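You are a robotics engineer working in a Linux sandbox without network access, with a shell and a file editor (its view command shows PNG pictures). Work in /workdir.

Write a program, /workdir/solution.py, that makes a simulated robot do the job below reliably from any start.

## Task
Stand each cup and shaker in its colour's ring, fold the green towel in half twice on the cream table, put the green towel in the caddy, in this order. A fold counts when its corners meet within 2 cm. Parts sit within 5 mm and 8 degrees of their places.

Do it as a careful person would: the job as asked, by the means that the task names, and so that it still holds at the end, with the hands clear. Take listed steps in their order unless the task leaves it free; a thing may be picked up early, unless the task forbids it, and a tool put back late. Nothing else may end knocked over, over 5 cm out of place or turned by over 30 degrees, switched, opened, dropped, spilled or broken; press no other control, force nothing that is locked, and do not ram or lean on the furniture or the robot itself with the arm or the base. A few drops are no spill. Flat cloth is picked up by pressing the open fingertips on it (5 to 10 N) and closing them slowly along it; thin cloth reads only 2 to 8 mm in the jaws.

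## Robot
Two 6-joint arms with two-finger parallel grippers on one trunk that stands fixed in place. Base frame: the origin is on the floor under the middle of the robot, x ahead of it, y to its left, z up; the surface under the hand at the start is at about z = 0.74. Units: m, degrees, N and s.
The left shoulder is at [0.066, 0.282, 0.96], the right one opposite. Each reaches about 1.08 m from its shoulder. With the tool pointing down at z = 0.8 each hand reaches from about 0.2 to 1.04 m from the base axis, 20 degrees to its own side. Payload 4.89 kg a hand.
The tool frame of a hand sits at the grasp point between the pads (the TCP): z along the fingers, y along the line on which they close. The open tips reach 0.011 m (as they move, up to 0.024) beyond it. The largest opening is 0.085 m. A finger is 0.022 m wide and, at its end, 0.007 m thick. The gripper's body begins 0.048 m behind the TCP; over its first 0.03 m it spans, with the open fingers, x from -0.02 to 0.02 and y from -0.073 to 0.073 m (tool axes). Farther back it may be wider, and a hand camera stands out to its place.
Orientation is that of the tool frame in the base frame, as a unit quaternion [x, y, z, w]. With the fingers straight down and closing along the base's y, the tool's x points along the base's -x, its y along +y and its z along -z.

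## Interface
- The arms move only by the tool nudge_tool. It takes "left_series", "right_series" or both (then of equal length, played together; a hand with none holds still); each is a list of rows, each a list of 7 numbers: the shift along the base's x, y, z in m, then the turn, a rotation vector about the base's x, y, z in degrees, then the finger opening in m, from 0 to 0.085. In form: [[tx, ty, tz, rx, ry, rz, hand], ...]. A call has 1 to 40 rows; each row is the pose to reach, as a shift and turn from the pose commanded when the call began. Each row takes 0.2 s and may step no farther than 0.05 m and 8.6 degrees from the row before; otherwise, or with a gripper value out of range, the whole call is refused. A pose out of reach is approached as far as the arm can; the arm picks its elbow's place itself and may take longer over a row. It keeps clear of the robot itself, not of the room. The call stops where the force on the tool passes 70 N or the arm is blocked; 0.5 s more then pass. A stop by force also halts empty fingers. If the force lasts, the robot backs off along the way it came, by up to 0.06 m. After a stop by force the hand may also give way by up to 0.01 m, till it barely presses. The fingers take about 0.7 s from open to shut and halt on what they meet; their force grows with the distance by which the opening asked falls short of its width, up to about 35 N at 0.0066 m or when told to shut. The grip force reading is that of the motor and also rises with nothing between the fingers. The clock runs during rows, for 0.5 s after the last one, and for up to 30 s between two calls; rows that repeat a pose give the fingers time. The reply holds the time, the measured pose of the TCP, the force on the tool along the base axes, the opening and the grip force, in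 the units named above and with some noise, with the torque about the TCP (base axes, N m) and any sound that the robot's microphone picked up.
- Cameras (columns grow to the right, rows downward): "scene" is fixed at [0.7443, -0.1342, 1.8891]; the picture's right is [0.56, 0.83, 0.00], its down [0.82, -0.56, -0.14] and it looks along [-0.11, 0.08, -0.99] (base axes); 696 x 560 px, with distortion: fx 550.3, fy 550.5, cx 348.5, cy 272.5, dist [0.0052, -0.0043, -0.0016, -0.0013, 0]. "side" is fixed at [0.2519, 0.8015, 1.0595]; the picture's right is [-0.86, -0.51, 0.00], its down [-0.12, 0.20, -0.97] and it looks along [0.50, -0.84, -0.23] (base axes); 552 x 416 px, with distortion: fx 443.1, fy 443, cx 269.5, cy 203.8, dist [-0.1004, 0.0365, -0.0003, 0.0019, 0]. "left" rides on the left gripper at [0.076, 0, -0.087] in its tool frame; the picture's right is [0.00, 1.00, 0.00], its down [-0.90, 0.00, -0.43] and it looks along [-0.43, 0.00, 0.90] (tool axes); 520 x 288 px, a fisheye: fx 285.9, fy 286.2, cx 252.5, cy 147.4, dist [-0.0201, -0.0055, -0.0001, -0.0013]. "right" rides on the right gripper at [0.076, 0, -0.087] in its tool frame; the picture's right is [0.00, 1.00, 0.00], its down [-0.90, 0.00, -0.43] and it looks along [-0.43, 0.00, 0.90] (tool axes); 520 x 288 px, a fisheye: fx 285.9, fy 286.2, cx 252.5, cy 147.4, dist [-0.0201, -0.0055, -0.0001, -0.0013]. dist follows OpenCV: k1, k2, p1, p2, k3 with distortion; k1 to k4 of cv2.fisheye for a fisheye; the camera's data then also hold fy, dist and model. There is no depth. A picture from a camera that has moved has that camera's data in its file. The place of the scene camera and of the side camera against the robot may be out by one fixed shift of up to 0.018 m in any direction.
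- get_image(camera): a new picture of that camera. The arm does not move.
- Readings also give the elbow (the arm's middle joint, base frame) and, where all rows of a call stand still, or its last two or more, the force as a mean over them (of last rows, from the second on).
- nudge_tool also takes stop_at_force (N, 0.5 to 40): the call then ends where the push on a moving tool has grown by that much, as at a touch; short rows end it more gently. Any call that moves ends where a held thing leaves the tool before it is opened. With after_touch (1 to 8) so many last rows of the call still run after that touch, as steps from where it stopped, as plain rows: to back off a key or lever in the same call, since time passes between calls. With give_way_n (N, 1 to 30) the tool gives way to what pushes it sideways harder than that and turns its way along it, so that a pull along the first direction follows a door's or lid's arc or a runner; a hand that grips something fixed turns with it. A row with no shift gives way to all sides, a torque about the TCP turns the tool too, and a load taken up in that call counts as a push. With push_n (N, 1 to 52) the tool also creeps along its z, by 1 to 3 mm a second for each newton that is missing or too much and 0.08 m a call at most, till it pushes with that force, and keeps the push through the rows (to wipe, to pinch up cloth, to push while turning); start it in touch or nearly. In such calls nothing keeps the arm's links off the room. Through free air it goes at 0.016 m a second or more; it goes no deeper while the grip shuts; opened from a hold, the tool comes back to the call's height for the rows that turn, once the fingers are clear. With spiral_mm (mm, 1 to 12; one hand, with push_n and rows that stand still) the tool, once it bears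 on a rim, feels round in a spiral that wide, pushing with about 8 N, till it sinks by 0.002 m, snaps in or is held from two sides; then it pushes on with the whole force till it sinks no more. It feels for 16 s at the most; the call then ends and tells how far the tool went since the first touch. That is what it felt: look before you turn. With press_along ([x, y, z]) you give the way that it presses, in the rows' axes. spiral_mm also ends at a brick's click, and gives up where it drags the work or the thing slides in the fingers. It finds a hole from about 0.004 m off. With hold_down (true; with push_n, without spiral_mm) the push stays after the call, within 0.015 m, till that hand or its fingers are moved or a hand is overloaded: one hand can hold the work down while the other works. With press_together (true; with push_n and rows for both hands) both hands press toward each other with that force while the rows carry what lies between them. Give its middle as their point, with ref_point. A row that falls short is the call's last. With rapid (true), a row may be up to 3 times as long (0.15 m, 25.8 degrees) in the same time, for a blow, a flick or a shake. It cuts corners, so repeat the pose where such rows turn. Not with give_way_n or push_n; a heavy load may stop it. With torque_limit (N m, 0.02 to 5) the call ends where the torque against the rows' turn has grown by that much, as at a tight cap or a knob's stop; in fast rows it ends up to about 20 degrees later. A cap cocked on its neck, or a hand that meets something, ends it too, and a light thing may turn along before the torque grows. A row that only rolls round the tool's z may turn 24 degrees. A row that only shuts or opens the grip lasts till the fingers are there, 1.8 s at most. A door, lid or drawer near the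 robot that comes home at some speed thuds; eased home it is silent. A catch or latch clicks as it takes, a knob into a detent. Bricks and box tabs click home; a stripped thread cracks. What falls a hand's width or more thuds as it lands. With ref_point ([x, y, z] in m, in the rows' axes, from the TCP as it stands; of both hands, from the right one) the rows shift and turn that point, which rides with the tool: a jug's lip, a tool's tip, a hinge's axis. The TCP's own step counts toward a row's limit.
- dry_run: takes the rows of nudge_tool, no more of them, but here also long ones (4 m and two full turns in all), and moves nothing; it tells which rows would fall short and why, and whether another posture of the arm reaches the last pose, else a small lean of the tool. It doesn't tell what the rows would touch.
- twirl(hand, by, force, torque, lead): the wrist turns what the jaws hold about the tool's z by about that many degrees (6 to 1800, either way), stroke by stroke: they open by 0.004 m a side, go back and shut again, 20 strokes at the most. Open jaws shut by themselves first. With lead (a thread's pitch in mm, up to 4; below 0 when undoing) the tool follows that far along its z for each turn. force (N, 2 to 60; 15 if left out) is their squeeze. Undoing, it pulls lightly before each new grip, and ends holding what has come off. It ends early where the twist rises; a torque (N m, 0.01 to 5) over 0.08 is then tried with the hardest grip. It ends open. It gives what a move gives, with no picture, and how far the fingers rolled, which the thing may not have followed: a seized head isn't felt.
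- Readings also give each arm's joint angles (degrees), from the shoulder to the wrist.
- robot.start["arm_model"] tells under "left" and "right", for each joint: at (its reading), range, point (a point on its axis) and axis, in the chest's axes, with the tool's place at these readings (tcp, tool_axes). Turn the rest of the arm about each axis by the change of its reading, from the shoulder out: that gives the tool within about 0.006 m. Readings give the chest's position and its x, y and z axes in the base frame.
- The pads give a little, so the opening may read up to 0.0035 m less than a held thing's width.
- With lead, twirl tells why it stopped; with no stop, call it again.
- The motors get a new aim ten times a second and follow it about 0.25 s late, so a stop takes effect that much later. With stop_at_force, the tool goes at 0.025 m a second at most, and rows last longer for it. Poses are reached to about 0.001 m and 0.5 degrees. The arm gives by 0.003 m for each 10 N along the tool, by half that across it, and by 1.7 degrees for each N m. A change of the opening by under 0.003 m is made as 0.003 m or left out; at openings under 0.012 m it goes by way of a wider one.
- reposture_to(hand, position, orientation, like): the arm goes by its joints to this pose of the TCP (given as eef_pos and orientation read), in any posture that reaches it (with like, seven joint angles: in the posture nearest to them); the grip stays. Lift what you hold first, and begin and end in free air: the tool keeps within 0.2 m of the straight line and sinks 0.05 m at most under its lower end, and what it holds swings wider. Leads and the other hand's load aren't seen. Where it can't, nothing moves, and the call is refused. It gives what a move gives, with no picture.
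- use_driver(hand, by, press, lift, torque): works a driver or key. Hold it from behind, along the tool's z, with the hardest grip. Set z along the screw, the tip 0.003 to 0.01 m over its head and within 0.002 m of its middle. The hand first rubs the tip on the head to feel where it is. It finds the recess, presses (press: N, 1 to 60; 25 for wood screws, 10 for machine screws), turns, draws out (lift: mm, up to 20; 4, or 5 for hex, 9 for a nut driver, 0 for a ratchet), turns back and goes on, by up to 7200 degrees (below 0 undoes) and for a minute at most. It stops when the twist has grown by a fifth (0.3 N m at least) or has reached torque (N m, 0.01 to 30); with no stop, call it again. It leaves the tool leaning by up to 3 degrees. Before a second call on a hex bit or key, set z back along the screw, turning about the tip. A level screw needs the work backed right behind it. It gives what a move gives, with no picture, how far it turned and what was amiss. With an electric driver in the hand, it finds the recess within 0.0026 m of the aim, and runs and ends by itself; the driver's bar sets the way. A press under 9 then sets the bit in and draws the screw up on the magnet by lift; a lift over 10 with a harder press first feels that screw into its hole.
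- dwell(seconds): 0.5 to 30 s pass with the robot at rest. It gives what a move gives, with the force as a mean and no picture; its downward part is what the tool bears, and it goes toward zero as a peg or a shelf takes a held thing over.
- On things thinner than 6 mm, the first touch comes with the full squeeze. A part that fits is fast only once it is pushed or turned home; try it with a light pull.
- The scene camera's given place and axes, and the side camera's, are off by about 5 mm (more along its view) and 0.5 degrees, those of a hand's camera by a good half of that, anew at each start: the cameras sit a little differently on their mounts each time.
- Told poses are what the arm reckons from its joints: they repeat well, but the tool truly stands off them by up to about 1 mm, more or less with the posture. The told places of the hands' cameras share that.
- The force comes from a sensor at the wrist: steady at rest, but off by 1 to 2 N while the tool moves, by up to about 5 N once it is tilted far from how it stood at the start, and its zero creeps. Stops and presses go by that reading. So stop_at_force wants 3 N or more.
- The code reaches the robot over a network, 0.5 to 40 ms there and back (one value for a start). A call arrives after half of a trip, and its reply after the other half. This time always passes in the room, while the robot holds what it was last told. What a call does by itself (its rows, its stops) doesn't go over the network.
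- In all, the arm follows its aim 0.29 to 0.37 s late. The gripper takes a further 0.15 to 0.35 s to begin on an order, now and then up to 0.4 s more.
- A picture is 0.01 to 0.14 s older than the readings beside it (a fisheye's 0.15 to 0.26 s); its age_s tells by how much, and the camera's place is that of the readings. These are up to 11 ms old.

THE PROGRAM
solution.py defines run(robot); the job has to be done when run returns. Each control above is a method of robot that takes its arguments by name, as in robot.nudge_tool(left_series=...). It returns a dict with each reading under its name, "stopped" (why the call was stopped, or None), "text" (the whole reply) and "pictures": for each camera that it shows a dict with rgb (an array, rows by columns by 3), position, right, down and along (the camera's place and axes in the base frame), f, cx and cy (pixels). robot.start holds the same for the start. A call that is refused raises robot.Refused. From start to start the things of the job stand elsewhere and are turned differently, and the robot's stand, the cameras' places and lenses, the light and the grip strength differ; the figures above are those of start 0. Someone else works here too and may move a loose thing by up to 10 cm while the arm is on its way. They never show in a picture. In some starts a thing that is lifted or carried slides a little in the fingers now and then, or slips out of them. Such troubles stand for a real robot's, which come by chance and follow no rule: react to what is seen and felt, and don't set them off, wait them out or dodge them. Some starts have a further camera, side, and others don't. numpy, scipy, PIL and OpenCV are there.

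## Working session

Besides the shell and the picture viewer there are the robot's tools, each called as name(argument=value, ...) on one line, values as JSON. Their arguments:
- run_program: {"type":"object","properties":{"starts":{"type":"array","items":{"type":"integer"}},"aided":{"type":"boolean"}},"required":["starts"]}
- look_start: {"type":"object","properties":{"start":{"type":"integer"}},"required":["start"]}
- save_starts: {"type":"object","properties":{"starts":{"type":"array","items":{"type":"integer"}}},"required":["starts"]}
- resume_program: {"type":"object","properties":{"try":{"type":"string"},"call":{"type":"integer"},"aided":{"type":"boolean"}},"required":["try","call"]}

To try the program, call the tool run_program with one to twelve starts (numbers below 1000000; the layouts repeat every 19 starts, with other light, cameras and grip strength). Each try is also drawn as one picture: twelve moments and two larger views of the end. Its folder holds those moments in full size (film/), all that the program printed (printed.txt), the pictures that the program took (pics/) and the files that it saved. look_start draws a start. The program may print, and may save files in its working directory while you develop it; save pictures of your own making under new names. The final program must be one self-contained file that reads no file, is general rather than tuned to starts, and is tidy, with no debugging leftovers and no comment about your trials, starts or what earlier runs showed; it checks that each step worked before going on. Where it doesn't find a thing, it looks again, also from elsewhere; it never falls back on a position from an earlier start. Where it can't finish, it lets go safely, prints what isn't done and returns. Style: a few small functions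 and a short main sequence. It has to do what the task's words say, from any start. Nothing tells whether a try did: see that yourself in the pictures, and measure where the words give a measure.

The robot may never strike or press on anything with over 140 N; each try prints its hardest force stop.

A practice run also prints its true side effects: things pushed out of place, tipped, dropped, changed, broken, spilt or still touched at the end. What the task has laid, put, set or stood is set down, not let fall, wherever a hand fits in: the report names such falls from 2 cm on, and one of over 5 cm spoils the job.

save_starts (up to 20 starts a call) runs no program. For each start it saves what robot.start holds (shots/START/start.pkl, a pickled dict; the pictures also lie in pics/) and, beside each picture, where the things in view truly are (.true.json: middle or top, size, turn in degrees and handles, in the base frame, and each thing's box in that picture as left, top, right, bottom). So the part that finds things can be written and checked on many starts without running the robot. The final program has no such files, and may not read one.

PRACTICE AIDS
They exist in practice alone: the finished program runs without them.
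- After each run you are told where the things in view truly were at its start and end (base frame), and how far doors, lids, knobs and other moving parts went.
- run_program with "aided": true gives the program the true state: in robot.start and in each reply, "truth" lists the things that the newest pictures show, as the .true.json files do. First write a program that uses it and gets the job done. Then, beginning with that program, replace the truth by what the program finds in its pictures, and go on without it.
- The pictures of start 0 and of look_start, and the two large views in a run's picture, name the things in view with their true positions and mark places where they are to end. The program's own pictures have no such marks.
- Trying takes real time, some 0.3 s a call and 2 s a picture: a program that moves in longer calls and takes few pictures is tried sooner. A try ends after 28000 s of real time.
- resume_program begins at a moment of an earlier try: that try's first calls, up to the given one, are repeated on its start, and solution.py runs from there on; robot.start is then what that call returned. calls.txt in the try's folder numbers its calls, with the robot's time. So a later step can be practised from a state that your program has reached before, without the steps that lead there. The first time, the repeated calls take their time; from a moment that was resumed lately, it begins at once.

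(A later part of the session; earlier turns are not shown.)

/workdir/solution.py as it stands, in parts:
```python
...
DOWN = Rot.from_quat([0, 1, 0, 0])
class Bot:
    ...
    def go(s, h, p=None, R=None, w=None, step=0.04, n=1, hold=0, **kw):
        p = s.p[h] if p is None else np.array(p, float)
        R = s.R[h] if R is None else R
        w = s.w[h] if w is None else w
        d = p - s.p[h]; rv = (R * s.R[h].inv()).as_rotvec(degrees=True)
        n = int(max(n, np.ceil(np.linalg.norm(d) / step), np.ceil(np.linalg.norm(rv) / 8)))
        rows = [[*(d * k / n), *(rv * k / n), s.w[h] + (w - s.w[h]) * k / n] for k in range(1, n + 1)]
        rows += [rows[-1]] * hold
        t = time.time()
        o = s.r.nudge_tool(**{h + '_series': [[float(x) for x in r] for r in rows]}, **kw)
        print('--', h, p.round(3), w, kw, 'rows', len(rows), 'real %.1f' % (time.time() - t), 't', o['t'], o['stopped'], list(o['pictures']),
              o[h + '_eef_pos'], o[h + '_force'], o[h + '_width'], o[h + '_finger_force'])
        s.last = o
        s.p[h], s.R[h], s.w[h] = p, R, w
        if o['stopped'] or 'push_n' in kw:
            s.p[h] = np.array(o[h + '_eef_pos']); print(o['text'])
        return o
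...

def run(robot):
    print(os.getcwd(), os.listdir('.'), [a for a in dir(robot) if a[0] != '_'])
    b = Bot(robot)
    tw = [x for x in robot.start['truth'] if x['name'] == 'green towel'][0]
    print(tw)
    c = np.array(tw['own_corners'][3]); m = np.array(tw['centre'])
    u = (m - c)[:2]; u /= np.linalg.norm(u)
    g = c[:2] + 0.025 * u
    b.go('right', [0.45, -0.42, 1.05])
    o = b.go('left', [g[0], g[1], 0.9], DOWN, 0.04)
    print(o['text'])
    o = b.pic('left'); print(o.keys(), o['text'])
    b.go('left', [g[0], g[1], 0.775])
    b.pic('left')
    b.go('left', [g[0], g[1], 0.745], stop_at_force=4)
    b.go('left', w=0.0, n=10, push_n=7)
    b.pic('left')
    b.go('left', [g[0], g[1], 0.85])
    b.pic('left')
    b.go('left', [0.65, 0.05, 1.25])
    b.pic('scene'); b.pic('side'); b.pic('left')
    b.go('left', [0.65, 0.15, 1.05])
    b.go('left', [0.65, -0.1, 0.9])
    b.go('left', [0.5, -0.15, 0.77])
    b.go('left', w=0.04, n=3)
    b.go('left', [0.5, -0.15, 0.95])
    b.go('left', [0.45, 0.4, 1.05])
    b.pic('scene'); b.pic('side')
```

View /workdir/runs/002_start1/film.png

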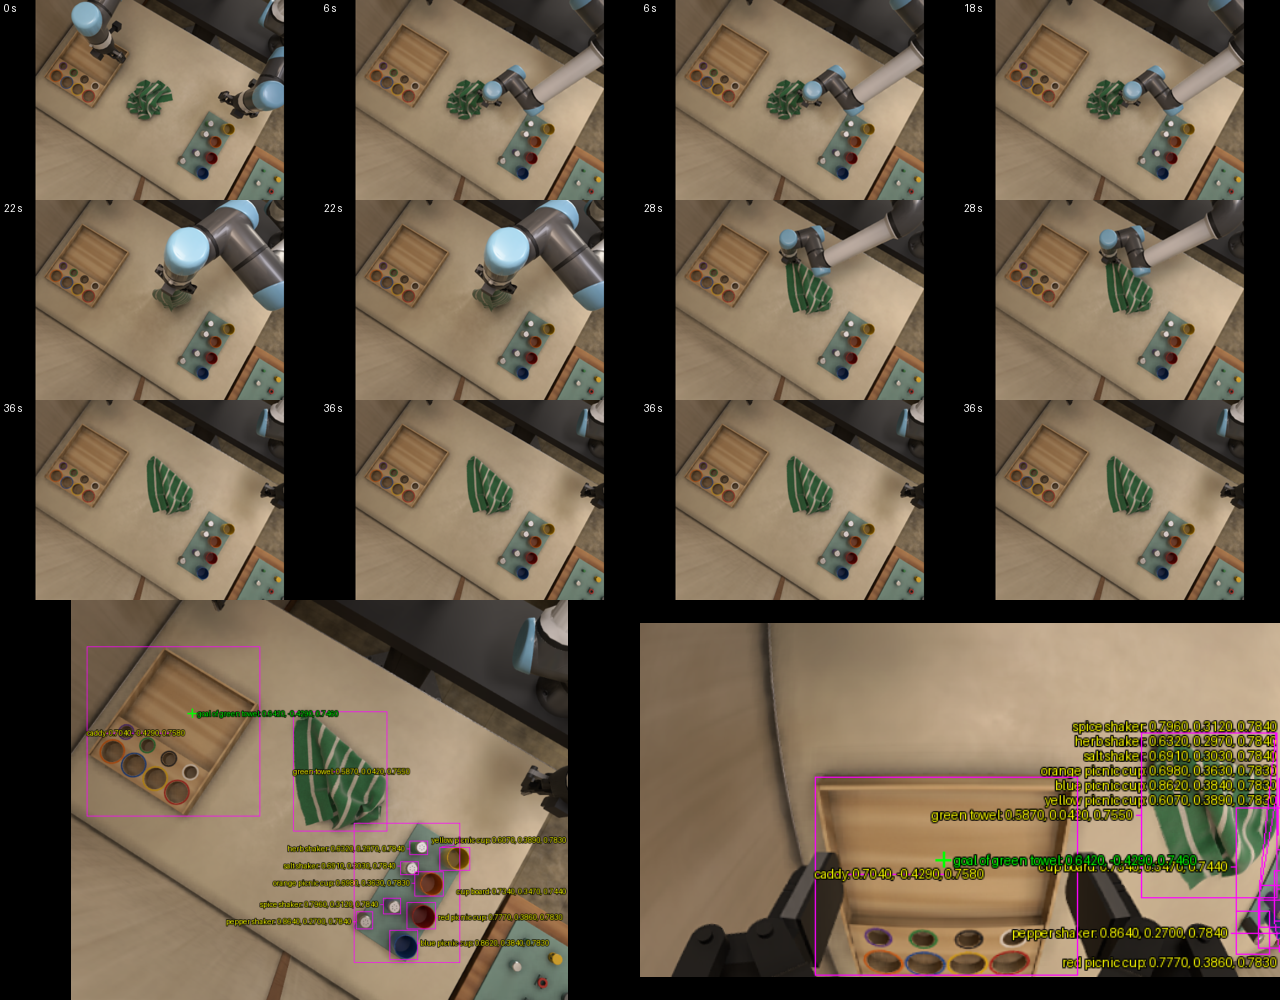

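```bash
cd /workdir; cat > mont.py <<'EOF'
import sys,cv2,numpy as np,os
def montage(out,files,cols=3,w=520,label=True):
    ims=[]
    for f in files:
        im=cv2.imread(f) if isinstance(f,str) else f
        im=cv2.resize(im,(w,int(im.shape[0]*w/im.shape[1])),interpolation=cv2.INTER_AREA if im.shape[1]>w else cv2.INTER_CUBIC)
        if label and isinstance(f,str): cv2.putText(im,os.path.basename(f)[:-4],(4,14),0,0.5,(0,255,255),1)
        ims.append(im)
    rows=[]
    for i in range(0,len(ims),cols):
        r=ims[i:i+cols]; h=max(x.shape[0] for x in r)
        r=[np.pad(x,((0,h-x.shape[0]),(0,0),(0,0))) for x in r]+[np.zeros((h,w,3),np.uint8)]*(cols-len(r))
        rows.append(np.hstack(r))
    cv2.imwrite(out,np.vstack(rows))
if __name__=='__main__':
    montage('v/o.png',sys.argv[3:],int(sys.argv[1]),int(sys.argv[2]))
EOF
cd runs/002_start1/pics; P=$PWD; cd /workdir; python3 mont.py 3 520 $P/003_left.png $P/006_left.png $P/010_left.png $P/012_left.png $P/016_left.png $P/000_left.png $P/015_side.png $P/025_scene.png $P/026_side.png
```

```text
(no output)
```

View /workdir/v/o.png

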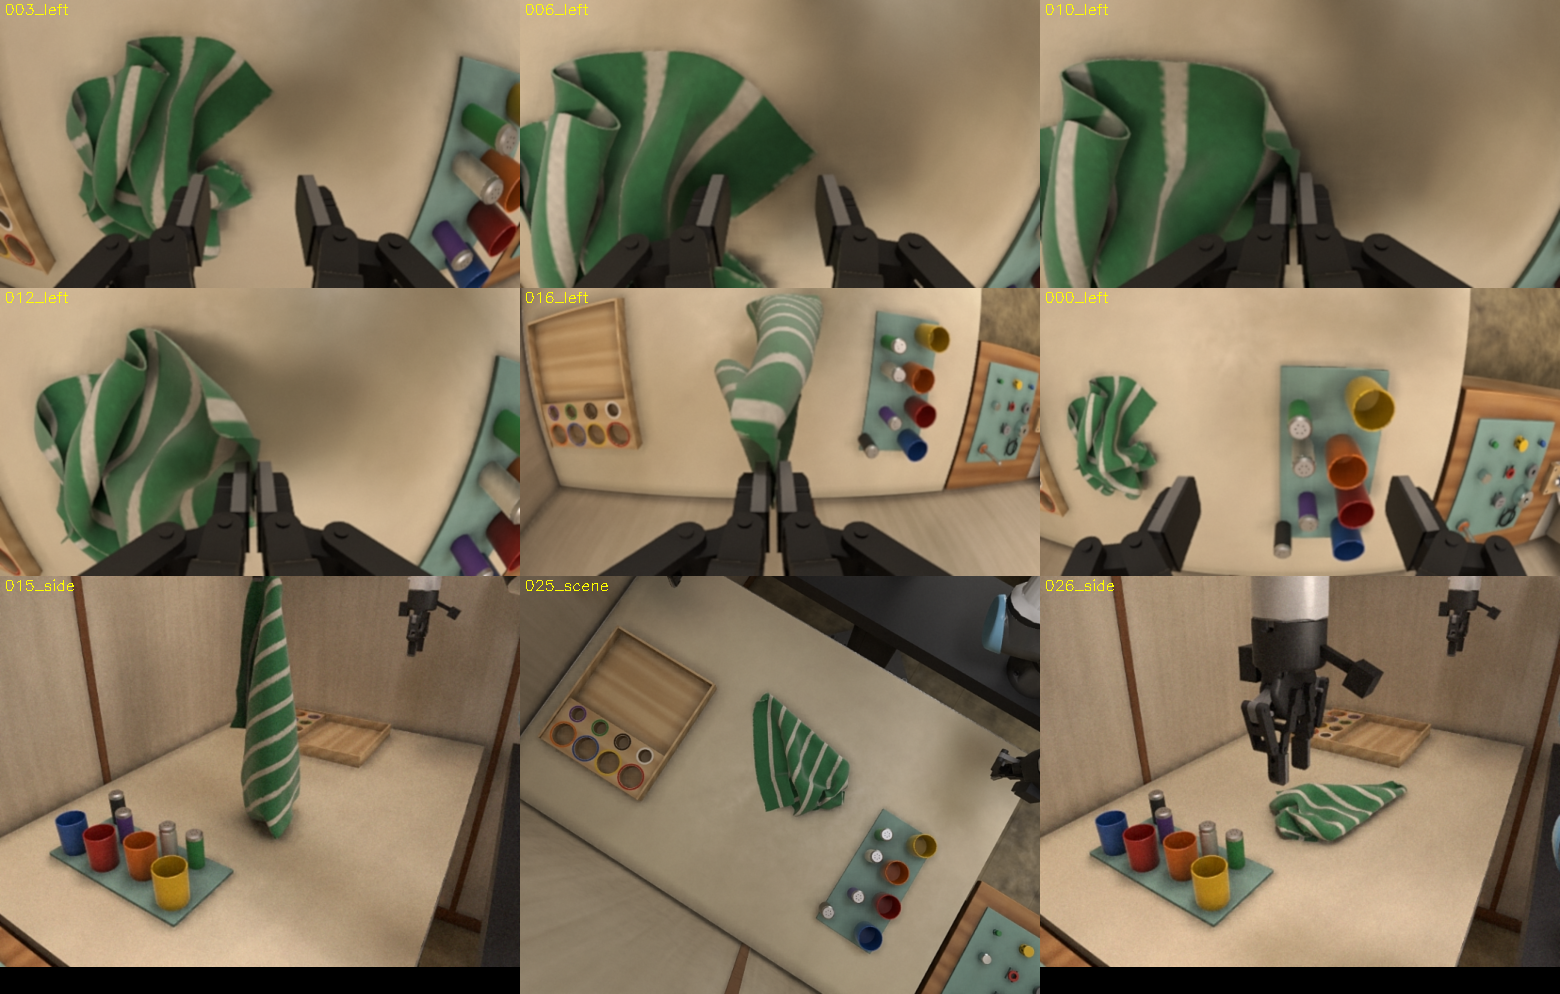

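```bash
cd /workdir; python3 - <<'EOF'
src=open('solution.py').read()
head=src[:src.index('def run(robot)')]
head=head.replace("s.p[h] = np.array(o[h + '_eef_pos']); print(o['text'])","s.p[h] = np.array(o[h + '_eef_pos'])")
head+='''
import pickle
def yaw(a): return Rot.from_euler('z', a, degrees=True)
def ry(a): return Rot.from_euler('y', a, degrees=True)
def rx(a): return Rot.from_euler('x', a, degrees=True)
def true(robot, name, key):
    return [x for x in robot.start['truth'] if x['name'] == name and key in x][0]
'''
open('head.py','w').write(head)
open('solution.py','w').write(head+'''
def run(robot):
    print('begin', time.time())
    b = Bot(robot)
    T = np.array(true(robot, 'cream table', 'top')['top'])
    data = []
    def pic(c):
        o = b.pic(c); data.append((c, o['pictures'][c], o['truth'], {k: v for k, v in b.last.items() if k != 'pictures'}))
    ring = T + [0.18, -0.39, 0]
    b.go('right', [ring[0] - 0.12, ring[1] + 0.03, 0.93], DOWN, hold=1); pic('right')
    b.go('right', [ring[0] - 0.04, ring[1] + 0.06, 0.90], yaw(-70) * DOWN, hold=1); pic('right')
    b.go('right', [ring[0] - 0.06, ring[1] + 0.02, 0.90], yaw(50) * DOWN, hold=1); pic('right')
    B = T + [0.065, 0.39, 0]
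    b.go('left', [B[0] - 0.1, B[1] - 0.03, 0.95], DOWN, hold=1); pic('left')
    b.go('left', [B[0] + 0.1, B[1] - 0.03, 0.95], DOWN, hold=1); pic('left')
    b.go('left', [B[0] + 0.0, B[1] - 0.05, 0.95], yaw(-90) * DOWN, hold=1); pic('left')
    b.go('left', [0.35, 0.4, 1.1], DOWN)
    b.go('right', [0.45, T[1] - 0.35, 1.0], DOWN)
    pic('scene')
    b.go('right', [0.45, T[1] - 0.5, 0.95], rx(-60) * DOWN, 0.0)
    b.go('right', [0.45, T[1] - 0.56, 0.95])
    o = b.go('right', [0.45, T[1] - 0.68, 0.95], stop_at_force=5)
    print('WALL', o['right_eef_pos'] - T)
    b.go('right', [0.45, T[1] - 0.45, 0.95])
    b.go('left', [T[0] + 0.3, 0.3, 1.05], ry(-60) * DOWN, 0.0)
    b.go('left', [T[0] + 0.36, 0.3, 1.05])
    o = b.go('left', [T[0] + 0.48, 0.3, 1.05], stop_at_force=5)
    print('WALL', o['left_eef_pos'] - T)
    b.go('left', [T[0] + 0.3, 0.3, 1.05])
    pickle.dump(data, open('data.pkl', 'wb'))
    print('end', time.time())
''')
EOF
```

```text
(no output)
```

run_program(starts=[0,3,5,7,10,13], aided=true)

```text
start 0: the program ran to its end; ended at 37 s after 23 calls; force stops 0; side effects: none; picture: runs/003_start0/film.png
truly, at the start (base frame, m): red picnic cup middle [0.746, 0.391, 0.783], turned -90.0 degrees; yellow picnic cup middle [0.576, 0.391, 0.783], turned -90.0 degrees; blue picnic cup middle [0.885, 0.379, 0.78], turned 60.0 degrees; orange picnic cup middle [0.661, 0.391, 0.783], turned -90.0 degrees; salt shaker middle [0.726, 0.213, 0.756], turned -1.0 degrees; pepper shaker middle [0.842, 0.274, 0.784], turned 76.0 degrees; herb shaker middle [0.576, 0.306, 0.784], turned -90.0 degrees; spice shaker middle [0.778, 0.325, 0.784], turned 13.0 degrees; green towel middle [0.666, 0.052, 0.762], its own corners [[0.666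, 0.12, 0.741], [0.765, -0.012, 0.743], [0.693, 0.018, 0.794], [0.605, 0.182, 0.741]], 24% lying open; cream table top [0.639, -0.039, 0.74], turned 90.0 degrees; caddy top [0.642, -0.429, 0.746], turned -90.0 degrees; cup board middle [0.704, 0.351, 0.744], turned -90.0 degrees; caddy middle [0.704, -0.429, 0.758], turned -90.0 degrees; green outlet valve middle [0.689, 0.665, 0.757], turned -90.0 degrees
truly, at the end (base frame, m): red picnic cup middle [0.746, 0.391, 0.783], turned -90.0 degrees; yellow picnic cup middle [0.576, 0.391, 0.783], turned -90.0 degrees; blue picnic cup middle [0.885, 0.379, 0.78], turned 60.0 degrees; orange picnic cup middle [0.661, 0.391, 0.783], turned -90.0 degrees; salt shaker middle [0.726, 0.213, 0.756], turned -1.0 degrees; pepper shaker middle [0.842, 0.274, 0.784], turned 76.0 degrees; herb shaker middle [0.576, 0.306, 0.784], turned -90.0 degrees; spice shaker middle [0.778, 0.325, 0.784], turned 13.0 degrees; green towel middle [0.666, 0.052, 0.762], its own corners [[0.666, 0.12, 0.741], [0.765, -0.012, 0.743], [0.693, 0.018, 0.794], [0.605, 0.182, 0.741]], 24% lying open; cream table top [0.639, -0.039, 0.74], turned 90.0 degrees; caddy top [0.642, -0.429, 0.746], turned -90.0 degrees; caddy middle [0.704, -0.429, 0.758], turned -90.0 degrees; cup board middle [0.704, 0.351, 0.744], turned -90.0 degrees
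 0.182, 0.741]], 0.24)]
-- left [0.604 0.321 0.95 ] 0.085 {} rows 4 real 1.8 t 10.2 None [] [0.6038, 0.3215, 0.9504] [0.4, 0.0, 0.4] 0.0853 0.1
pic left 1.5 None [([[0.666, 0.12, 0.741], [0.765, -0.012, 0.743], [0.693, 0.018, 0.794], [0.605, 0.182, 0.741]], 0.24)]
-- left [0.804 0.321 0.95 ] 0.085 {} rows 6 real 2.2 t 12.1 None [] [0.8041, 0.321, 0.9499] [-0.3, 0.3, 0.5] 0.0853 0.0
pic left 1.5 None [([[0.666, 0.12, 0.741], [0.765, -0.012, 0.743], [0.693, 0.018, 0.794], [0.605, 0.182, 0.741]], 0.24)]
-- left [0.704 0.301 0.95 ] 0.085 {} rows 13 real 4.3 t 15.3 None [] [0.7039, 0.3012, 0.9508] [-0.2, -0.6, 0.2] 0.0853 0.1
pic left 2.2 None [([[0.666, 0.12, 0.741], [0.765, -0.012, 0.743], [0.693, 0.018, 0.794], [0.605, 0.182, 0.741]], 0.24)]
-- left [0.35 0.4  1.1 ] 0.085 {} rows 12 real 3.7 t 18.4 None [] [0.35, 0.3997, 1.0999] [-0.1, -0.7, 0.5] 0.0853 0.0
-- right [ 0.45  -0.389  1.   ] 0.085 {} rows 9 real 3.0 t 21.0 None [] [0.4494, -0.389, 0.9994] [0.3, 0.3, -0.3] 0.0853 0.0
pic scene 1.9 None [([[0.666, 0.12, 0.741], [0.765, -0.012, 0.743], [0.693, 0.018, 0.794], [0.605, 0.182, 0.741]], 0.24)]
-- right [ 0.45  -0.539  0.95 ] 0.0 {} rows 8 real 3.0 t 23.2 None [] [0.45, -0.5388, 0.9498] [0.1, 0.7, -0.8] 0.0 25.0
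-- right [ 0.45  -0.599  0.95 ] 0.0 {} rows 2 real 1.4 t 24.2 None [] [0.4495, -0.5989, 0.9505] [-0.2, 1.1, -0.7] 0.0 24.8
-- right [ 0.45  -0.719  0.95 ] 0.0 {'stop_at_force': 5} rows 3 real 2.5 t 26.3 stopped in row 1 (right hand): the force on the tool changed by as much as was asked; the commanded pose now lies on the row's line, as far along as the tool got [] [0.4498, -0.6273, 0.9505] [0.9, 2.4, -0.9] 0.0 24.8
WALL [-0.1892 -0.5883  0.2105]
-- right [ 0.45  -0.489  0.95 ] 0.0 {} rows 4 real 2.6 t 27.8 None [] [0.4495, -0.4892, 0.9497] [0.4, 0.7, -0.9] 0.0 24.9
-- left [0.939 0.3   1.05 ] 0.0 {} rows 15 real 5.1 t 32.3 None [] [0.9382, 0.3003, 1.0506] [-2.4, 4.0, 1.9] 0.0 27.0
-- left [0.999 0.3   1.05 ] 0.0 {} rows 2 real 2.1 t 33.4 None [] [0.9988, 0.3002, 1.0505] [-2.8, 3.7, 1.7] 0.0 26.9
-- left [1.119 0.3   1.05 ] 0.0 {'stop_at_force': 5} rows 3 real 2.5 t 35.4 stopped in row 1 (left hand): the force on the tool changed by as much as was asked; the commanded pose now lies on the row's line, as far along as the tool got [] [1.0233, 0.3004, 1.0503] [-3.2, 3.9, 2.1] 0.0 26.8
WALL [0.3843 0.3394 0.3103]
-- left [0.939 0.3   1.05 ] 0.0 {} rows 3 real 1.8 t 36.6 None [] [0.94, 0.2996, 1.0504] [-2.5, 4.1, 1.8] 0.0 26.9
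end 1798289438.3615227

start 3: the program ran to its end; ended at 35 s after 23 calls; force stops 1, the hardest at 70 N; side effects: none; picture: runs/003_start3/film.png
truly, at the start (base frame, m): red picnic cup middle [0.744, 0.344, 0.781], turned 112.0 degrees; yellow picnic cup middle [0.576, 0.343, 0.781], turned 170.0 degrees; blue picnic cup middle [0.864, 0.287, 0.783], turned -81.0 degrees; orange picnic cup middle [0.661, 0.291, 0.783], turned -90.0 degrees; salt shaker middle [0.627, 0.222, 0.784], turned -13.0 degrees; pepper shaker middle [0.831, 0.206, 0.784], turned -90.0 degrees; herb shaker middle [0.592, 0.115, 0.756], turned 0.0 degrees; spice shaker middle [0.78, 0.112, 0.756], turned -178.0 degrees; green towel middle [0.731, -0.136, 0.762], its own corners [[0.741, -0.062, 0.746], [0.825, -0.203, 0.746], [0.761, -0.186, 0.793], [0.697, -0.008, 0.741]], 22% lying open; cream table top [0.639, -0.139, 0.74], turned 90.0 degrees; caddy top [0.642, -0.529, 0.746], turned -90.0 degrees; cup board middle [0.704, 0.251, 0.744], turned -90.0 degrees; caddy middle [0.704, -0.529, 0.758], turned -90.0 degrees
truly, at the end (base frame, m): red picnic cup middle [0.744, 0.344, 0.781], turned 112.0 degrees; yellow picnic cup middle [0.576, 0.343, 0.781], turned 170.0 degrees; blue picnic cup middle [0.864, 0.287, 0.783], turned -81.0 degrees; orange picnic cup middle [0.661, 0.291, 0.783], turned -90.0 degrees; salt shaker middle [0.627, 0.222, 0.784], turned -13.0 degrees; pepper shaker middle [0.831, 0.206, 0.784], turned -90.0 degrees; herb shaker middle [0.592, 0.115, 0.756], turned 0.0 degrees; spice shaker middle [0.78, 0.112, 0.756], turned -178.0 degrees; green towel middle [0.731, -0.136, 0.762], its own corners [[0.741, -0.062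, 0.746], [0.825, -0.203, 0.746], [0.761, -0.186, 0.793], [0.697, -0.008, 0.741]], 22% lying open; cream table top [0.639, -0.139, 0.74], turned 90.0 degrees; caddy top [0.642, -0.529, 0.746], turned -90.0 degrees; caddy middle [0.704, -0.529, 0.758], turned -90.0 degrees; orange plunger middle [0.894, 0.565, 0.797], turned -90.0 degrees; cup board middle [0.704, 0.251, 0.744], turned -90.0 degrees; chrome valve cover middle [0.759, 0.565, 0.759], turned -90.0 degrees
 left [0.604 0.221 0.95 ] 0.085 {} rows 4 real 1.7 t 9.8 None [] [0.6036, 0.221, 0.9498] [-0.1, -0.2, 0.0] 0.0853 0.1
pic left 1.5 None [([[0.741, -0.062, 0.746], [0.825, -0.203, 0.746], [0.761, -0.186, 0.793], [0.697, -0.008, 0.741]], 0.22)]
-- left [0.804 0.221 0.95 ] 0.085 {} rows 6 real 2.4 t 11.6 None [] [0.8036, 0.221, 0.9494] [-0.3, -0.3, 0.0] 0.0853 0.1
pic left 1.6 None [([[0.741, -0.062, 0.746], [0.825, -0.203, 0.746], [0.761, -0.186, 0.793], [0.697, -0.008, 0.741]], 0.22)]
-- left [0.704 0.201 0.95 ] 0.085 {} rows 13 real 4.1 t 14.8 None [] [0.704, 0.2006, 0.9504] [0.4, 0.2, -0.2] 0.0853 0.1
pic left 2.2 None [([[0.741, -0.062, 0.746], [0.825, -0.203, 0.746], [0.761, -0.186, 0.793], [0.697, -0.008, 0.741]], 0.22)]
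-- left [0.35 0.4  1.1 ] 0.085 {} rows 12 real 3.3 t 17.8 None [] [0.3492, 0.3996, 1.0995] [0.9, 0.1, -0.2] 0.0853 0.1
-- right [ 0.45  -0.489  1.   ] 0.085 {} rows 9 real 2.9 t 20.4 None [] [0.45, -0.4889, 0.9991] [0.8, 0.3, -0.4] 0.0853 0.0
pic scene 2.0 None [([[0.741, -0.062, 0.746], [0.825, -0.203, 0.746], [0.761, -0.186, 0.793], [0.697, -0.008, 0.741]], 0.22)]
-- right [ 0.45  -0.639  0.95 ] 0.0 {} rows 8 real 2.8 t 22.6 None [] [0.4499, -0.6383, 0.9507] [0.1, -0.6, 0.0] 0.0 22.1
-- right [ 0.45  -0.699  0.95 ] 0.0 {} rows 2 real 1.2 t 23.6 None [] [0.4504, -0.6988, 0.9503] [-0.2, 0.6, -0.1] 0.0 22.1
-- right [ 0.45  -0.819  0.95 ] 0.0 {'stop_at_force': 5} rows 3 real 2.0 t 25.6 stopped in row 1 (right hand): the force on the tool changed by as much as was asked; the commanded pose now lies on the row's line, as far along as the tool got [] [0.4499, -0.7272, 0.9499] [0.1, 1.3, -0.4] 0.0 22.2
WALL [-0.1891 -0.5882  0.2099]
-- right [ 0.45  -0.589  0.95 ] 0.0 {} rows 4 real 2.3 t 27.0 None [] [0.4498, -0.5892, 0.95] [-0.2, -1.1, -0.4] 0.0 22.0
-- left [0.939 0.3   1.05 ] 0.0 {} rows 15 real 4.3 t 30.6 None [] [0.9379, 0.2988, 1.0502] [-2.1, -0.9, -0.1] 0.0 19.0
-- left [0.999 0.3   1.05 ] 0.0 {} rows 2 real 1.3 t 31.7 None [] [0.9989, 0.2996, 1.0495] [-2.4, -1.0, -0.1] 0.0 19.6
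-- left [1.119 0.3   1.05 ] 0.0 {'stop_at_force': 5} rows 3 real 2.8 t 33.6 stopped in row 1 (left hand): the force on the tool passed its limit at 70 N (the readings are from after the stop); the commanded pose is now the measured one [] [1.0233, 0.2988, 1.0489] [-2.6, -1.5, -0.6] 0.0085 0.1
WALL [0.3843 0.4378 0.3089]
-- left [0.939 0.3   1.05 ] 0.0 {} rows 3 real 1.5 t 34.8 None [] [0.9396, 0.3003, 1.0502] [-1.4, -1.2, 0.0] 0.0 0.0
end 1798289440.2869701

start 5: the program ran to its end; ended at 38 s after 23 calls; force stops 0; side effects: none; picture: runs/003_start5/film.png
truly, at the start (base frame, m): red picnic cup middle [0.745, 0.447, 0.78], turned -172.0 degrees; yellow picnic cup middle [0.621, 0.416, 0.783], turned 117.0 degrees; blue picnic cup middle [0.842, 0.447, 0.78], turned 84.0 degrees; orange picnic cup middle [0.731, 0.355, 0.783], turned 177.0 degrees; salt shaker middle [0.798, 0.376, 0.784], turned -165.0 degrees; pepper shaker middle [0.803, 0.211, 0.756], turned 1.0 degrees; herb shaker middle [0.482, 0.288, 0.756], turned -90.0 degrees; spice shaker middle [0.737, 0.225, 0.756], turned 2.0 degrees; green towel middle [0.708, -0.006, 0.759], its own corners [[0.734, 0.066, 0.741], [0.815, -0.035, 0.745], [0.74, -0.05, 0.791], [0.621, 0.097, 0.742]], 24% lying open; cream table top [0.639, -0.039, 0.74], turned 90.0 degrees; caddy top [0.642, -0.429, 0.746], turned -90.0 degrees; cup board middle [0.704, 0.351, 0.744], turned -90.0 degrees; green outlet valve middle [0.689, 0.665, 0.757], turned -90.0 degrees; chrome valve cover middle [0.759, 0.665, 0.759], turned -90.0 degrees
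truly, at the end (base frame, m): red picnic cup middle [0.745, 0.447, 0.78], turned -172.0 degrees; yellow picnic cup middle [0.621, 0.416, 0.783], turned 117.0 degrees; blue picnic cup middle [0.842, 0.447, 0.78], turned 84.0 degrees; orange picnic cup middle [0.731, 0.355, 0.783], turned 177.0 degrees; salt shaker middle [0.798, 0.376, 0.784], turned -165.0 degrees; pepper shaker middle [0.803, 0.211, 0.756], turned 1.0 degrees; herb shaker middle [0.482, 0.288, 0.756], turned -90.0 degrees; spice shaker middle [0.737, 0.225, 0.756], turned 2.0 degrees; green towel middle [0.708, -0.006, 0.759], its own corners [[0.734, 0.066, 0.741], [0.815, -0.035, 0.745], [0.74, -0.05, 0.791], [0.621, 0.097, 0.742]], 24% lying open; cream table top [0.639, -0.039, 0.74], turned 90.0 degrees; caddy top [0.642, -0.429, 0.746], turned -90.0 degrees; caddy middle [0.704, -0.429, 0.758], turned -90.0 degrees; cup board middle [0.704, 0.351, 0.744], turned -90.0 degrees
097, 0.742]], 0.24)]
-- left [0.604 0.321 0.95 ] 0.085 {} rows 4 real 2.0 t 11.2 None [] [0.6037, 0.3206, 0.95] [-0.1, 0.3, 0.1] 0.0853 0.0
pic left 2.2 None [([[0.734, 0.066, 0.741], [0.815, -0.035, 0.745], [0.74, -0.05, 0.791], [0.621, 0.097, 0.742]], 0.24)]
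-- left [0.804 0.321 0.95 ] 0.085 {} rows 6 real 2.7 t 13.2 None [] [0.8037, 0.3209, 0.95] [-1.0, 0.3, 0.1] 0.0853 0.1
pic left 1.6 None [([[0.734, 0.066, 0.741], [0.815, -0.035, 0.745], [0.74, -0.05, 0.791], [0.621, 0.097, 0.742]], 0.24)]
-- left [0.704 0.301 0.95 ] 0.085 {} rows 13 real 3.8 t 16.5 None [] [0.704, 0.3007, 0.9502] [0.3, 0.1, -0.4] 0.0853 0.1
pic left 2.1 None [([[0.734, 0.066, 0.741], [0.815, -0.035, 0.745], [0.74, -0.05, 0.791], [0.621, 0.097, 0.742]], 0.24)]
-- left [0.35 0.4  1.1 ] 0.085 {} rows 12 real 3.7 t 19.7 None [] [0.3497, 0.3997, 1.1004] [0.0, 0.4, -0.4] 0.0853 0.1
-- right [ 0.45  -0.389  1.   ] 0.085 {} rows 9 real 3.0 t 22.4 None [] [0.4497, -0.3892, 0.9996] [0.3, 0.2, -0.4] 0.0853 0.0
pic scene 2.1 None [([[0.734, 0.066, 0.741], [0.815, -0.035, 0.745], [0.74, -0.05, 0.791], [0.621, 0.097, 0.742]], 0.24)]
-- right [ 0.45  -0.539  0.95 ] 0.0 {} rows 8 real 3.1 t 24.7 None [] [0.4502, -0.5391, 0.9497] [-1.6, -0.1, 1.5] 0.0 17.1
-- right [ 0.45  -0.599  0.95 ] 0.0 {} rows 2 real 1.5 t 25.8 None [] [0.4496, -0.5986, 0.9497] [-1.8, -0.4, 0.7] 0.0 17.5
-- right [ 0.45  -0.719  0.95 ] 0.0 {'stop_at_force': 5} rows 3 real 2.9 t 28.0 stopped in row 1 (right hand): the force on the tool changed by as much as was asked; the commanded pose now lies on the row's line, as far along as the tool got [] [0.4498, -0.627, 0.95] [-1.4, 0.8, 1.1] 0.0 17.0
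WALL [-0.1892 -0.588   0.21  ]
-- right [ 0.45  -0.489  0.95 ] 0.0 {} rows 4 real 2.7 t 29.6 None [] [0.4498, -0.4892, 0.9501] [-1.7, -1.7, 1.3] 0.0 16.4
-- left [0.939 0.3   1.05 ] 0.0 {} rows 15 real 5.1 t 33.6 None [] [0.9389, 0.2994, 1.0498] [-0.3, 1.3, -0.1] 0.0 15.5
-- left [0.999 0.3   1.05 ] 0.0 {} rows 2 real 2.3 t 34.7 None [] [0.9987, 0.2997, 1.05] [-0.7, 1.5, -0.1] 0.0 14.7
-- left [1.119 0.3   1.05 ] 0.0 {'stop_at_force': 5} rows 3 real 2.3 t 36.7 stopped in row 1 (left hand): the force on the tool changed by as much as was asked; the commanded pose now lies on the row's line, as far along as the tool got [] [1.0239, 0.2994, 1.0499] [-1.5, 1.7, -1.1] 0.0 14.9
WALL [0.3849 0.3384 0.3099]
-- left [0.939 0.3   1.05 ] 0.0 {} rows 3 real 1.4 t 38.1 None [] [0.9394, 0.3005, 1.0504] [-0.5, 1.6, -0.8] 0.0 15.0
end 1798289443.5409577

start 7: the program ran to its end; ended at 35 s after 23 calls; force stops 0; side effects: none; picture: runs/003_start7/film.png
truly, at the start (base frame, m): red picnic cup middle [0.701, 0.466, 0.783], turned 30.0 degrees; yellow picnic cup middle [0.526, 0.441, 0.783], turned -90.0 degrees; blue picnic cup middle [0.831, 0.431, 0.781], turned 49.0 degrees; orange picnic cup middle [0.612, 0.495, 0.78], turned -111.0 degrees; salt shaker middle [0.686, 0.332, 0.784], turned -58.0 degrees; pepper shaker middle [0.775, 0.266, 0.756], turned 180.0 degrees; herb shaker middle [0.544, 0.374, 0.784], turned -179.0 degrees; spice shaker middle [0.694, 0.39, 0.784], turned -166.0 degrees; green towel middle [0.692, 0.011, 0.76], its own corners [[0.713, 0.078, 0.746], [0.797, -0.039, 0.744], [0.724, -0.025, 0.786], [0.614, 0.132, 0.741]], 26% lying open; cream table top [0.589, 0.011, 0.74], turned 90.0 degrees; caddy top [0.592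, -0.379, 0.746], turned -90.0 degrees; cup board middle [0.654, 0.401, 0.744], turned -90.0 degrees; caddy middle [0.654, -0.379, 0.758], turned -90.0 degrees
truly, at the end (base frame, m): red picnic cup middle [0.701, 0.466, 0.783], turned 30.0 degrees; yellow picnic cup middle [0.526, 0.441, 0.783], turned -90.0 degrees; blue picnic cup middle [0.831, 0.431, 0.781], turned 49.0 degrees; orange picnic cup middle [0.612, 0.495, 0.78], turned -111.0 degrees; salt shaker middle [0.686, 0.332, 0.784], turned -58.0 degrees; pepper shaker middle [0.775, 0.266, 0.756], turned 180.0 degrees; herb shaker middle [0.544, 0.374, 0.784], turned -179.0 degrees; spice shaker middle [0.694, 0.39, 0.784], turned -166.0 degrees; green towel middle [0.692, 0.011, 0.76], its own corners [[0.713, 0.078, 0.746], [0.797, -0.039, 0.744], [0.724, -0.025, 0.786], [0.614, 0.132, 0.741]], 26% lying open; cream table top [0.589, 0.011, 0.74], turned 90.0 degrees; caddy top [0.592, -0.379, 0.746], turned -90.0 degrees; caddy middle [0.654, -0.379, 0.758], turned -90.0 degrees; cup board middle [0.654, 0.401, 0.744], turned -90.0 degrees
0.26)]
-- left [0.554 0.371 0.95 ] 0.085 {} rows 5 real 1.6 t 10.5 None [] [0.5539, 0.371, 0.9504] [-0.1, -0.2, 0.5] 0.0852 0.1
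pic left 1.4 None [([[0.713, 0.078, 0.746], [0.797, -0.039, 0.744], [0.724, -0.025, 0.786], [0.614, 0.132, 0.741]], 0.26)]
-- left [0.754 0.371 0.95 ] 0.085 {} rows 6 real 2.2 t 12.3 None [] [0.7541, 0.3708, 0.9501] [0.7, -0.8, 0.3] 0.0852 0.0
pic left 1.4 None [([[0.713, 0.078, 0.746], [0.797, -0.039, 0.744], [0.724, -0.025, 0.786], [0.614, 0.132, 0.741]], 0.26)]
-- left [0.654 0.351 0.95 ] 0.085 {} rows 13 real 4.0 t 15.5 None [] [0.6539, 0.3508, 0.9497] [0.2, 0.0, 0.5] 0.0852 0.0
pic left 2.4 None [([[0.713, 0.078, 0.746], [0.797, -0.039, 0.744], [0.724, -0.025, 0.786], [0.614, 0.132, 0.741]], 0.26)]
-- left [0.35 0.4  1.1 ] 0.085 {} rows 12 real 3.6 t 18.5 None [] [0.3497, 0.3999, 1.1003] [0.8, -0.7, -0.2] 0.0852 0.0
-- right [ 0.45  -0.339  1.   ] 0.085 {} rows 7 real 2.4 t 20.6 None [] [0.4493, -0.3392, 0.9999] [0.4, 0.5, -0.3] 0.0852 0.1
pic scene 2.0 None [([[0.713, 0.078, 0.746], [0.797, -0.039, 0.744], [0.724, -0.025, 0.786], [0.614, 0.132, 0.741]], 0.26)]
-- right [ 0.45  -0.489  0.95 ] 0.0 {} rows 8 real 3.4 t 22.9 None [] [0.4502, -0.4888, 0.9506] [-0.7, -1.6, -0.9] 0.0 22.9
-- right [ 0.45  -0.549  0.95 ] 0.0 {} rows 2 real 1.4 t 23.9 None [] [0.4495, -0.5488, 0.9504] [-1.0, -1.0, -0.6] 0.0 22.3
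-- right [ 0.45  -0.669  0.95 ] 0.0 {'stop_at_force': 5} rows 3 real 2.7 t 25.9 stopped in row 1 (right hand): the force on the tool changed by as much as was asked; the commanded pose now lies on the row's line, as far along as the tool got [] [0.4501, -0.5773, 0.95] [0.2, 0.2, -0.7] 0.0 22.7
WALL [-0.1389 -0.5883  0.21  ]
-- right [ 0.45  -0.439  0.95 ] 0.0 {} rows 4 real 2.5 t 27.4 None [] [0.4496, -0.4392, 0.95] [-0.9, -1.6, -1.0] 0.0 22.8
-- left [0.889 0.3   1.05 ] 0.0 {} rows 14 real 4.5 t 30.9 None [] [0.8888, 0.2994, 1.0497] [-0.3, -2.3, 0.1] 0.0 22.8
-- left [0.949 0.3   1.05 ] 0.0 {} rows 2 real 1.3 t 32.1 None [] [0.9489, 0.2999, 1.05] [0.1, -1.9, 0.0] 0.0 23.0
-- left [1.069 0.3   1.05 ] 0.0 {'stop_at_force': 5} rows 3 real 3.2 t 34.1 stopped in row 1 (left hand): the force on the tool changed by as much as was asked; the commanded pose now lies on the row's line, as far along as the tool got [] [0.974, 0.2996, 1.0494] [-1.7, -2.6, -1.0] 0.0 22.9
WALL [0.385  0.2886 0.3094]
-- left [0.889 0.3   1.05 ] 0.0 {} rows 3 real 1.5 t 35.3 None [] [0.8892, 0.3003, 1.0507] [0.1, -2.2, -0.1] 0.0 22.4
end 1798289434.7259946

start 10: the program ran to its end; ended at 37 s after 23 calls; force stops 0; side effects: none; picture: runs/003_start10/film.png
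truly, at the start (base frame, m): red picnic cup middle [0.695, 0.442, 0.783], turned -90.0 degrees; yellow picnic cup middle [0.525, 0.441, 0.783], turned -90.0 degrees; blue picnic cup middle [0.789, 0.471, 0.783], turned -133.0 degrees; orange picnic cup middle [0.61, 0.441, 0.783], turned -90.0 degrees; salt shaker middle [0.882, 0.325, 0.756], turned -93.0 degrees; pepper shaker middle [0.717, 0.382, 0.784], turned -81.0 degrees; herb shaker middle [0.526, 0.356, 0.784], turned -90.0 degrees; spice shaker middle [0.649, 0.272, 0.756], turned -1.0 degrees; green towel middle [0.649, 0.016, 0.761], its own corners [[0.634, 0.098, 0.741], [0.758, -0.014, 0.744], [0.685, -0.003, 0.789], [0.543, 0.124, 0.741]], 24% lying open; cream table top [0.589, 0.011, 0.74], turned 90.0 degrees; caddy top [0.592, -0.379, 0.746], turned -90.0 degrees; cup board middle [0.654, 0.401, 0.744], turned -90.0 degrees; chrome valve cover middle [0.709, 0.715, 0.759], turned -90.0 degrees; green outlet valve middle [0.639, 0.715, 0.757], turned -90.0 degrees; caddy middle [0.654, -0.379, 0.758], turned -90.0 degrees; orange plunger middle [0.844, 0.715, 0.797], turned -90.0 degrees
truly, at the end (base frame, m): red picnic cup middle [0.695, 0.442, 0.783], turned -90.0 degrees; yellow picnic cup middle [0.525, 0.441, 0.783], turned -90.0 degrees; blue picnic cup middle [0.789, 0.471, 0.783], turned -133.0 degrees; orange picnic cup middle [0.61, 0.441, 0.783], turned -90.0 degrees; salt shaker middle [0.882, 0.325, 0.756], turned -93.0 degrees; pepper shaker middle [0.717, 0.382, 0.784], turned -81.0 degrees; herb shaker middle [0.526, 0.356, 0.784], turned -90.0 degrees; spice shaker middle [0.649, 0.272, 0.756], turned -1.0 degrees; green towel middle [0.649, 0.016, 0.761], its own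 corners [[0.634, 0.098, 0.741], [0.758, -0.014, 0.744], [0.685, -0.003, 0.789], [0.543, 0.124, 0.741]], 24% lying open; caddy top [0.592, -0.379, 0.746], turned -90.0 degrees; caddy middle [0.654, -0.379, 0.758], turned -90.0 degrees; cup board middle [0.654, 0.401, 0.744], turned -90.0 degrees
 0.741]], 0.24)]
-- left [0.554 0.371 0.95 ] 0.085 {} rows 6 real 2.2 t 10.7 None [] [0.5537, 0.3706, 0.9501] [0.5, 0.0, 0.4] 0.0852 0.1
pic left 1.4 None [([[0.634, 0.098, 0.741], [0.758, -0.014, 0.744], [0.685, -0.003, 0.789], [0.543, 0.124, 0.741]], 0.24)]
-- left [0.754 0.371 0.95 ] 0.085 {} rows 6 real 2.2 t 12.5 None [] [0.7545, 0.3708, 0.95] [0.0, 0.1, 0.2] 0.0852 0.2
pic left 1.5 None [([[0.634, 0.098, 0.741], [0.758, -0.014, 0.744], [0.685, -0.003, 0.789], [0.543, 0.124, 0.741]], 0.24)]
-- left [0.654 0.351 0.95 ] 0.085 {} rows 13 real 4.1 t 15.7 None [] [0.6538, 0.3511, 0.9501] [0.6, -0.3, 0.0] 0.0852 0.0
pic left 2.1 None [([[0.634, 0.098, 0.741], [0.758, -0.014, 0.744], [0.685, -0.003, 0.789], [0.543, 0.124, 0.741]], 0.24)]
-- left [0.35 0.4  1.1 ] 0.085 {} rows 12 real 3.7 t 18.7 None [] [0.3496, 0.3997, 1.1002] [0.3, -0.4, 0.1] 0.0852 0.0
-- right [ 0.45  -0.339  1.   ] 0.085 {} rows 7 real 2.5 t 20.7 None [] [0.4497, -0.3396, 0.9996] [0.1, 0.2, -0.5] 0.0852 0.1
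pic scene 2.1 None [([[0.634, 0.098, 0.741], [0.758, -0.014, 0.744], [0.685, -0.003, 0.789], [0.543, 0.124, 0.741]], 0.24)]
-- right [ 0.45  -0.489  0.95 ] 0.0 {} rows 8 real 2.5 t 22.9 None [] [0.4501, -0.4894, 0.9504] [0.5, -1.3, 0.9] 0.0 22.8
-- right [ 0.45  -0.549  0.95 ] 0.0 {} rows 2 real 1.2 t 23.9 None [] [0.4496, -0.5488, 0.9505] [-0.2, -1.5, 1.1] 0.0 22.1
-- right [ 0.45  -0.669  0.95 ] 0.0 {'stop_at_force': 5} rows 3 real 2.3 t 25.9 stopped in row 1 (right hand): the force on the tool changed by as much as was asked; the commanded pose now lies on the row's line, as far along as the tool got [] [0.4504, -0.5769, 0.95] [0.4, -0.4, 0.9] 0.0 22.9
WALL [-0.1386 -0.5879  0.21  ]
-- right [ 0.45  -0.439  0.95 ] 0.0 {} rows 4 real 2.6 t 27.4 None [] [0.4488, -0.4398, 0.9507] [0.2, -2.2, 1.0] 0.0 22.5
-- left [0.889 0.3   1.05 ] 0.0 {} rows 14 real 5.2 t 31.9 None [] [0.8893, 0.3006, 1.0496] [-2.2, 1.1, 0.3] 0.0 23.5
-- left [0.949 0.3   1.05 ] 0.0 {} rows 2 real 2.9 t 33.0 None [] [0.9491, 0.3006, 1.05] [-2.5, 0.5, 0.2] 0.0 23.7
-- left [1.069 0.3   1.05 ] 0.0 {'stop_at_force': 5} rows 3 real 2.7 t 35.0 stopped in row 1 (left hand): the force on the tool changed by as much as was asked; the commanded pose now lies on the row's line, as far along as the tool got [] [0.9739, 0.3003, 1.0487] [-2.6, 1.0, 0.4] 0.0 23.9
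WALL [0.3849 0.2893 0.3087]
-- left [0.889 0.3   1.05 ] 0.0 {} rows 3 real 2.4 t 37.0 None [] [0.8884, 0.2995, 1.0505] [-1.9, 1.0, 0.8] 0.0 23.8
end 1798289437.5869975

start 13: the program ran to its end; ended at 39 s after 23 calls; force stops 1, the hardest at 70 N; side effects: none; picture: runs/003_start13/film.png
truly, at the start (base frame, m): red picnic cup middle [0.863, 0.195, 0.783], turned -108.0 degrees; yellow picnic cup middle [0.716, 0.298, 0.781], turned 87.0 degrees; blue picnic cup middle [0.96, 0.195, 0.783], turned -67.0 degrees; orange picnic cup middle [0.782, 0.221, 0.783], turned -108.0 degrees; salt shaker middle [0.726, 0.168, 0.784], turned -7.0 degrees; pepper shaker middle [0.625, 0.093, 0.756], turned -18.0 degrees; herb shaker middle [0.784, 0.129, 0.784], turned -180.0 degrees; spice shaker middle [0.689, 0.127, 0.784], turned 79.0 degrees; green towel middle [0.798, -0.204, 0.763], its own corners [[0.803, -0.128, 0.741], [0.911, -0.25, 0.743], [0.806, -0.22, 0.797], [0.715, -0.073, 0.741]], 26% lying open; cream table top [0.739, -0.189, 0.74], turned 90.0 degrees; caddy top [0.742, -0.579, 0.746], turned -90.0 degrees; cup board middle [0.81, 0.17, 0.744], turned -108.0 degrees
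truly, at the end (base frame, m): red picnic cup middle [0.863, 0.195, 0.783], turned -108.0 degrees; yellow picnic cup middle [0.716, 0.298, 0.781], turned 87.0 degrees; blue picnic cup middle [0.96, 0.195, 0.783], turned -67.0 degrees; orange picnic cup middle [0.782, 0.221, 0.783], turned -108.0 degrees; salt shaker middle [0.726, 0.168, 0.784], turned -7.0 degrees; pepper shaker middle [0.625, 0.093, 0.756], turned -18.0 degrees; herb shaker middle [0.784, 0.129, 0.784], turned -180.0 degrees; spice shaker middle [0.689, 0.127, 0.784], turned 79.0 degrees; green towel middle [0.798, -0.204, 0.763], its own corners [[0.803, -0.128, 0.741], [0.911, -0.25, 0.743], [0.806, -0.22, 0.797], [0.715, -0.073, 0.741]], 26% lying open; cream table top [0.739, -0.189, 0.74], turned 90.0 degrees; caddy top [0.742, -0.579, 0.746], turned -90.0 degrees; cup board middle [0.81, 0.17, 0.744], turned -108.0 degrees; caddy middle [0.804, -0.579, 0.758], turned -90.0 degrees; small draining board middle [0.894, 0.595, 0.75], turned -90.0 degrees
, -0.073, 0.741]], 0.26)]
-- left [0.704 0.171 0.95 ] 0.085 {} rows 6 real 2.6 t 12.1 None [] [0.7038, 0.1711, 0.95] [0.0, 0.3, 0.7] 0.0853 0.1
pic left 2.0 None [([[0.803, -0.128, 0.741], [0.911, -0.25, 0.743], [0.806, -0.22, 0.797], [0.715, -0.073, 0.741]], 0.26)]
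-- left [0.904 0.171 0.95 ] 0.085 {} rows 6 real 2.3 t 14.0 None [] [0.904, 0.1712, 0.9499] [0.2, 0.4, 0.3] 0.0853 0.1
pic left 1.5 None [([[0.803, -0.128, 0.741], [0.911, -0.25, 0.743], [0.806, -0.22, 0.797], [0.715, -0.073, 0.741]], 0.26)]
-- left [0.804 0.151 0.95 ] 0.085 {} rows 13 real 4.2 t 17.3 None [] [0.8042, 0.1509, 0.9497] [0.5, 0.7, 0.2] 0.0853 0.1
pic left 2.2 None [([[0.803, -0.128, 0.741], [0.911, -0.25, 0.743], [0.806, -0.22, 0.797], [0.715, -0.073, 0.741]], 0.26)]
-- left [0.35 0.4  1.1 ] 0.085 {} rows 14 real 4.5 t 21.0 None [] [0.3494, 0.3998, 1.1001] [0.0, 0.2, 0.3] 0.0853 0.0
-- right [ 0.45  -0.539  1.   ] 0.085 {} rows 11 real 3.2 t 23.9 None [] [0.45, -0.5387, 0.9996] [0.6, 0.4, -0.5] 0.0853 0.0
pic scene 1.7 None [([[0.803, -0.128, 0.741], [0.911, -0.25, 0.743], [0.806, -0.22, 0.797], [0.715, -0.073, 0.741]], 0.26)]
-- right [ 0.45  -0.689  0.95 ] 0.0 {} rows 8 real 2.7 t 26.2 None [] [0.4503, -0.6894, 0.9499] [-0.1, 1.5, -0.4] 0.0 30.6
-- right [ 0.45  -0.749  0.95 ] 0.0 {} rows 2 real 1.5 t 27.3 None [] [0.4496, -0.7491, 0.9499] [-0.4, 1.6, -0.4] 0.0 30.4
-- right [ 0.45  -0.869  0.95 ] 0.0 {'stop_at_force': 5} rows 3 real 3.0 t 29.4 stopped in row 1 (right hand): the force on the tool changed by as much as was asked; the commanded pose now lies on the row's line, as far along as the tool got [] [0.45, -0.7771, 0.9498] [0.8, 2.4, -0.7] 0.0 30.1
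WALL [-0.289  -0.5881  0.2098]
-- right [ 0.45  -0.639  0.95 ] 0.0 {} rows 4 real 2.5 t 30.9 None [] [0.4502, -0.6392, 0.9503] [0.1, 1.0, -0.8] 0.0 30.1
-- left [1.039 0.3   1.05 ] 0.0 {} rows 18 real 5.4 t 35.3 None [] [1.0381, 0.2988, 1.0496] [0.8, -0.1, 1.7] 0.0 30.3
-- left [1.099 0.3   1.05 ] 0.0 {} rows 2 real 2.6 t 36.4 None [] [1.0982, 0.299, 1.0503] [0.5, 0.1, 1.2] 0.0 29.5
-- left [1.219 0.3   1.05 ] 0.0 {'stop_at_force': 5} rows 3 real 2.2 t 38.0 stopped in row 1 (left hand): the force on the tool passed its limit at 70 N (the readings are from after the stop); the commanded pose is now the measured one [] [1.1238, 0.3, 1.0505] [0.2, 0.0, 1.6] 0.0 30.2
WALL [0.3848 0.489  0.3105]
-- left [1.039 0.3   1.05 ] 0.0 {} rows 3 real 1.6 t 39.4 None [] [1.0393, 0.2997, 1.0492] [1.1, -0.1, 1.0] 0.0 30.3
end 1798289439.265588
```

```bash
cd /workdir; python3 - <<'EOF'
import pickle,cv2
from mont import montage
ims=[]
for s in (0,5,13):
    d=pickle.load(open(f'runs/003_start{s}/data.pkl','rb'))
    ims+=[x[1]['rgb'][:,:,::-1].copy() for x in d[:6]]
montage('v/o.png',ims[:12],3,520)
montage('v/o2.png',[ims[1],ims[4]],1,1300)
EOF
```

```text
(no output)
```

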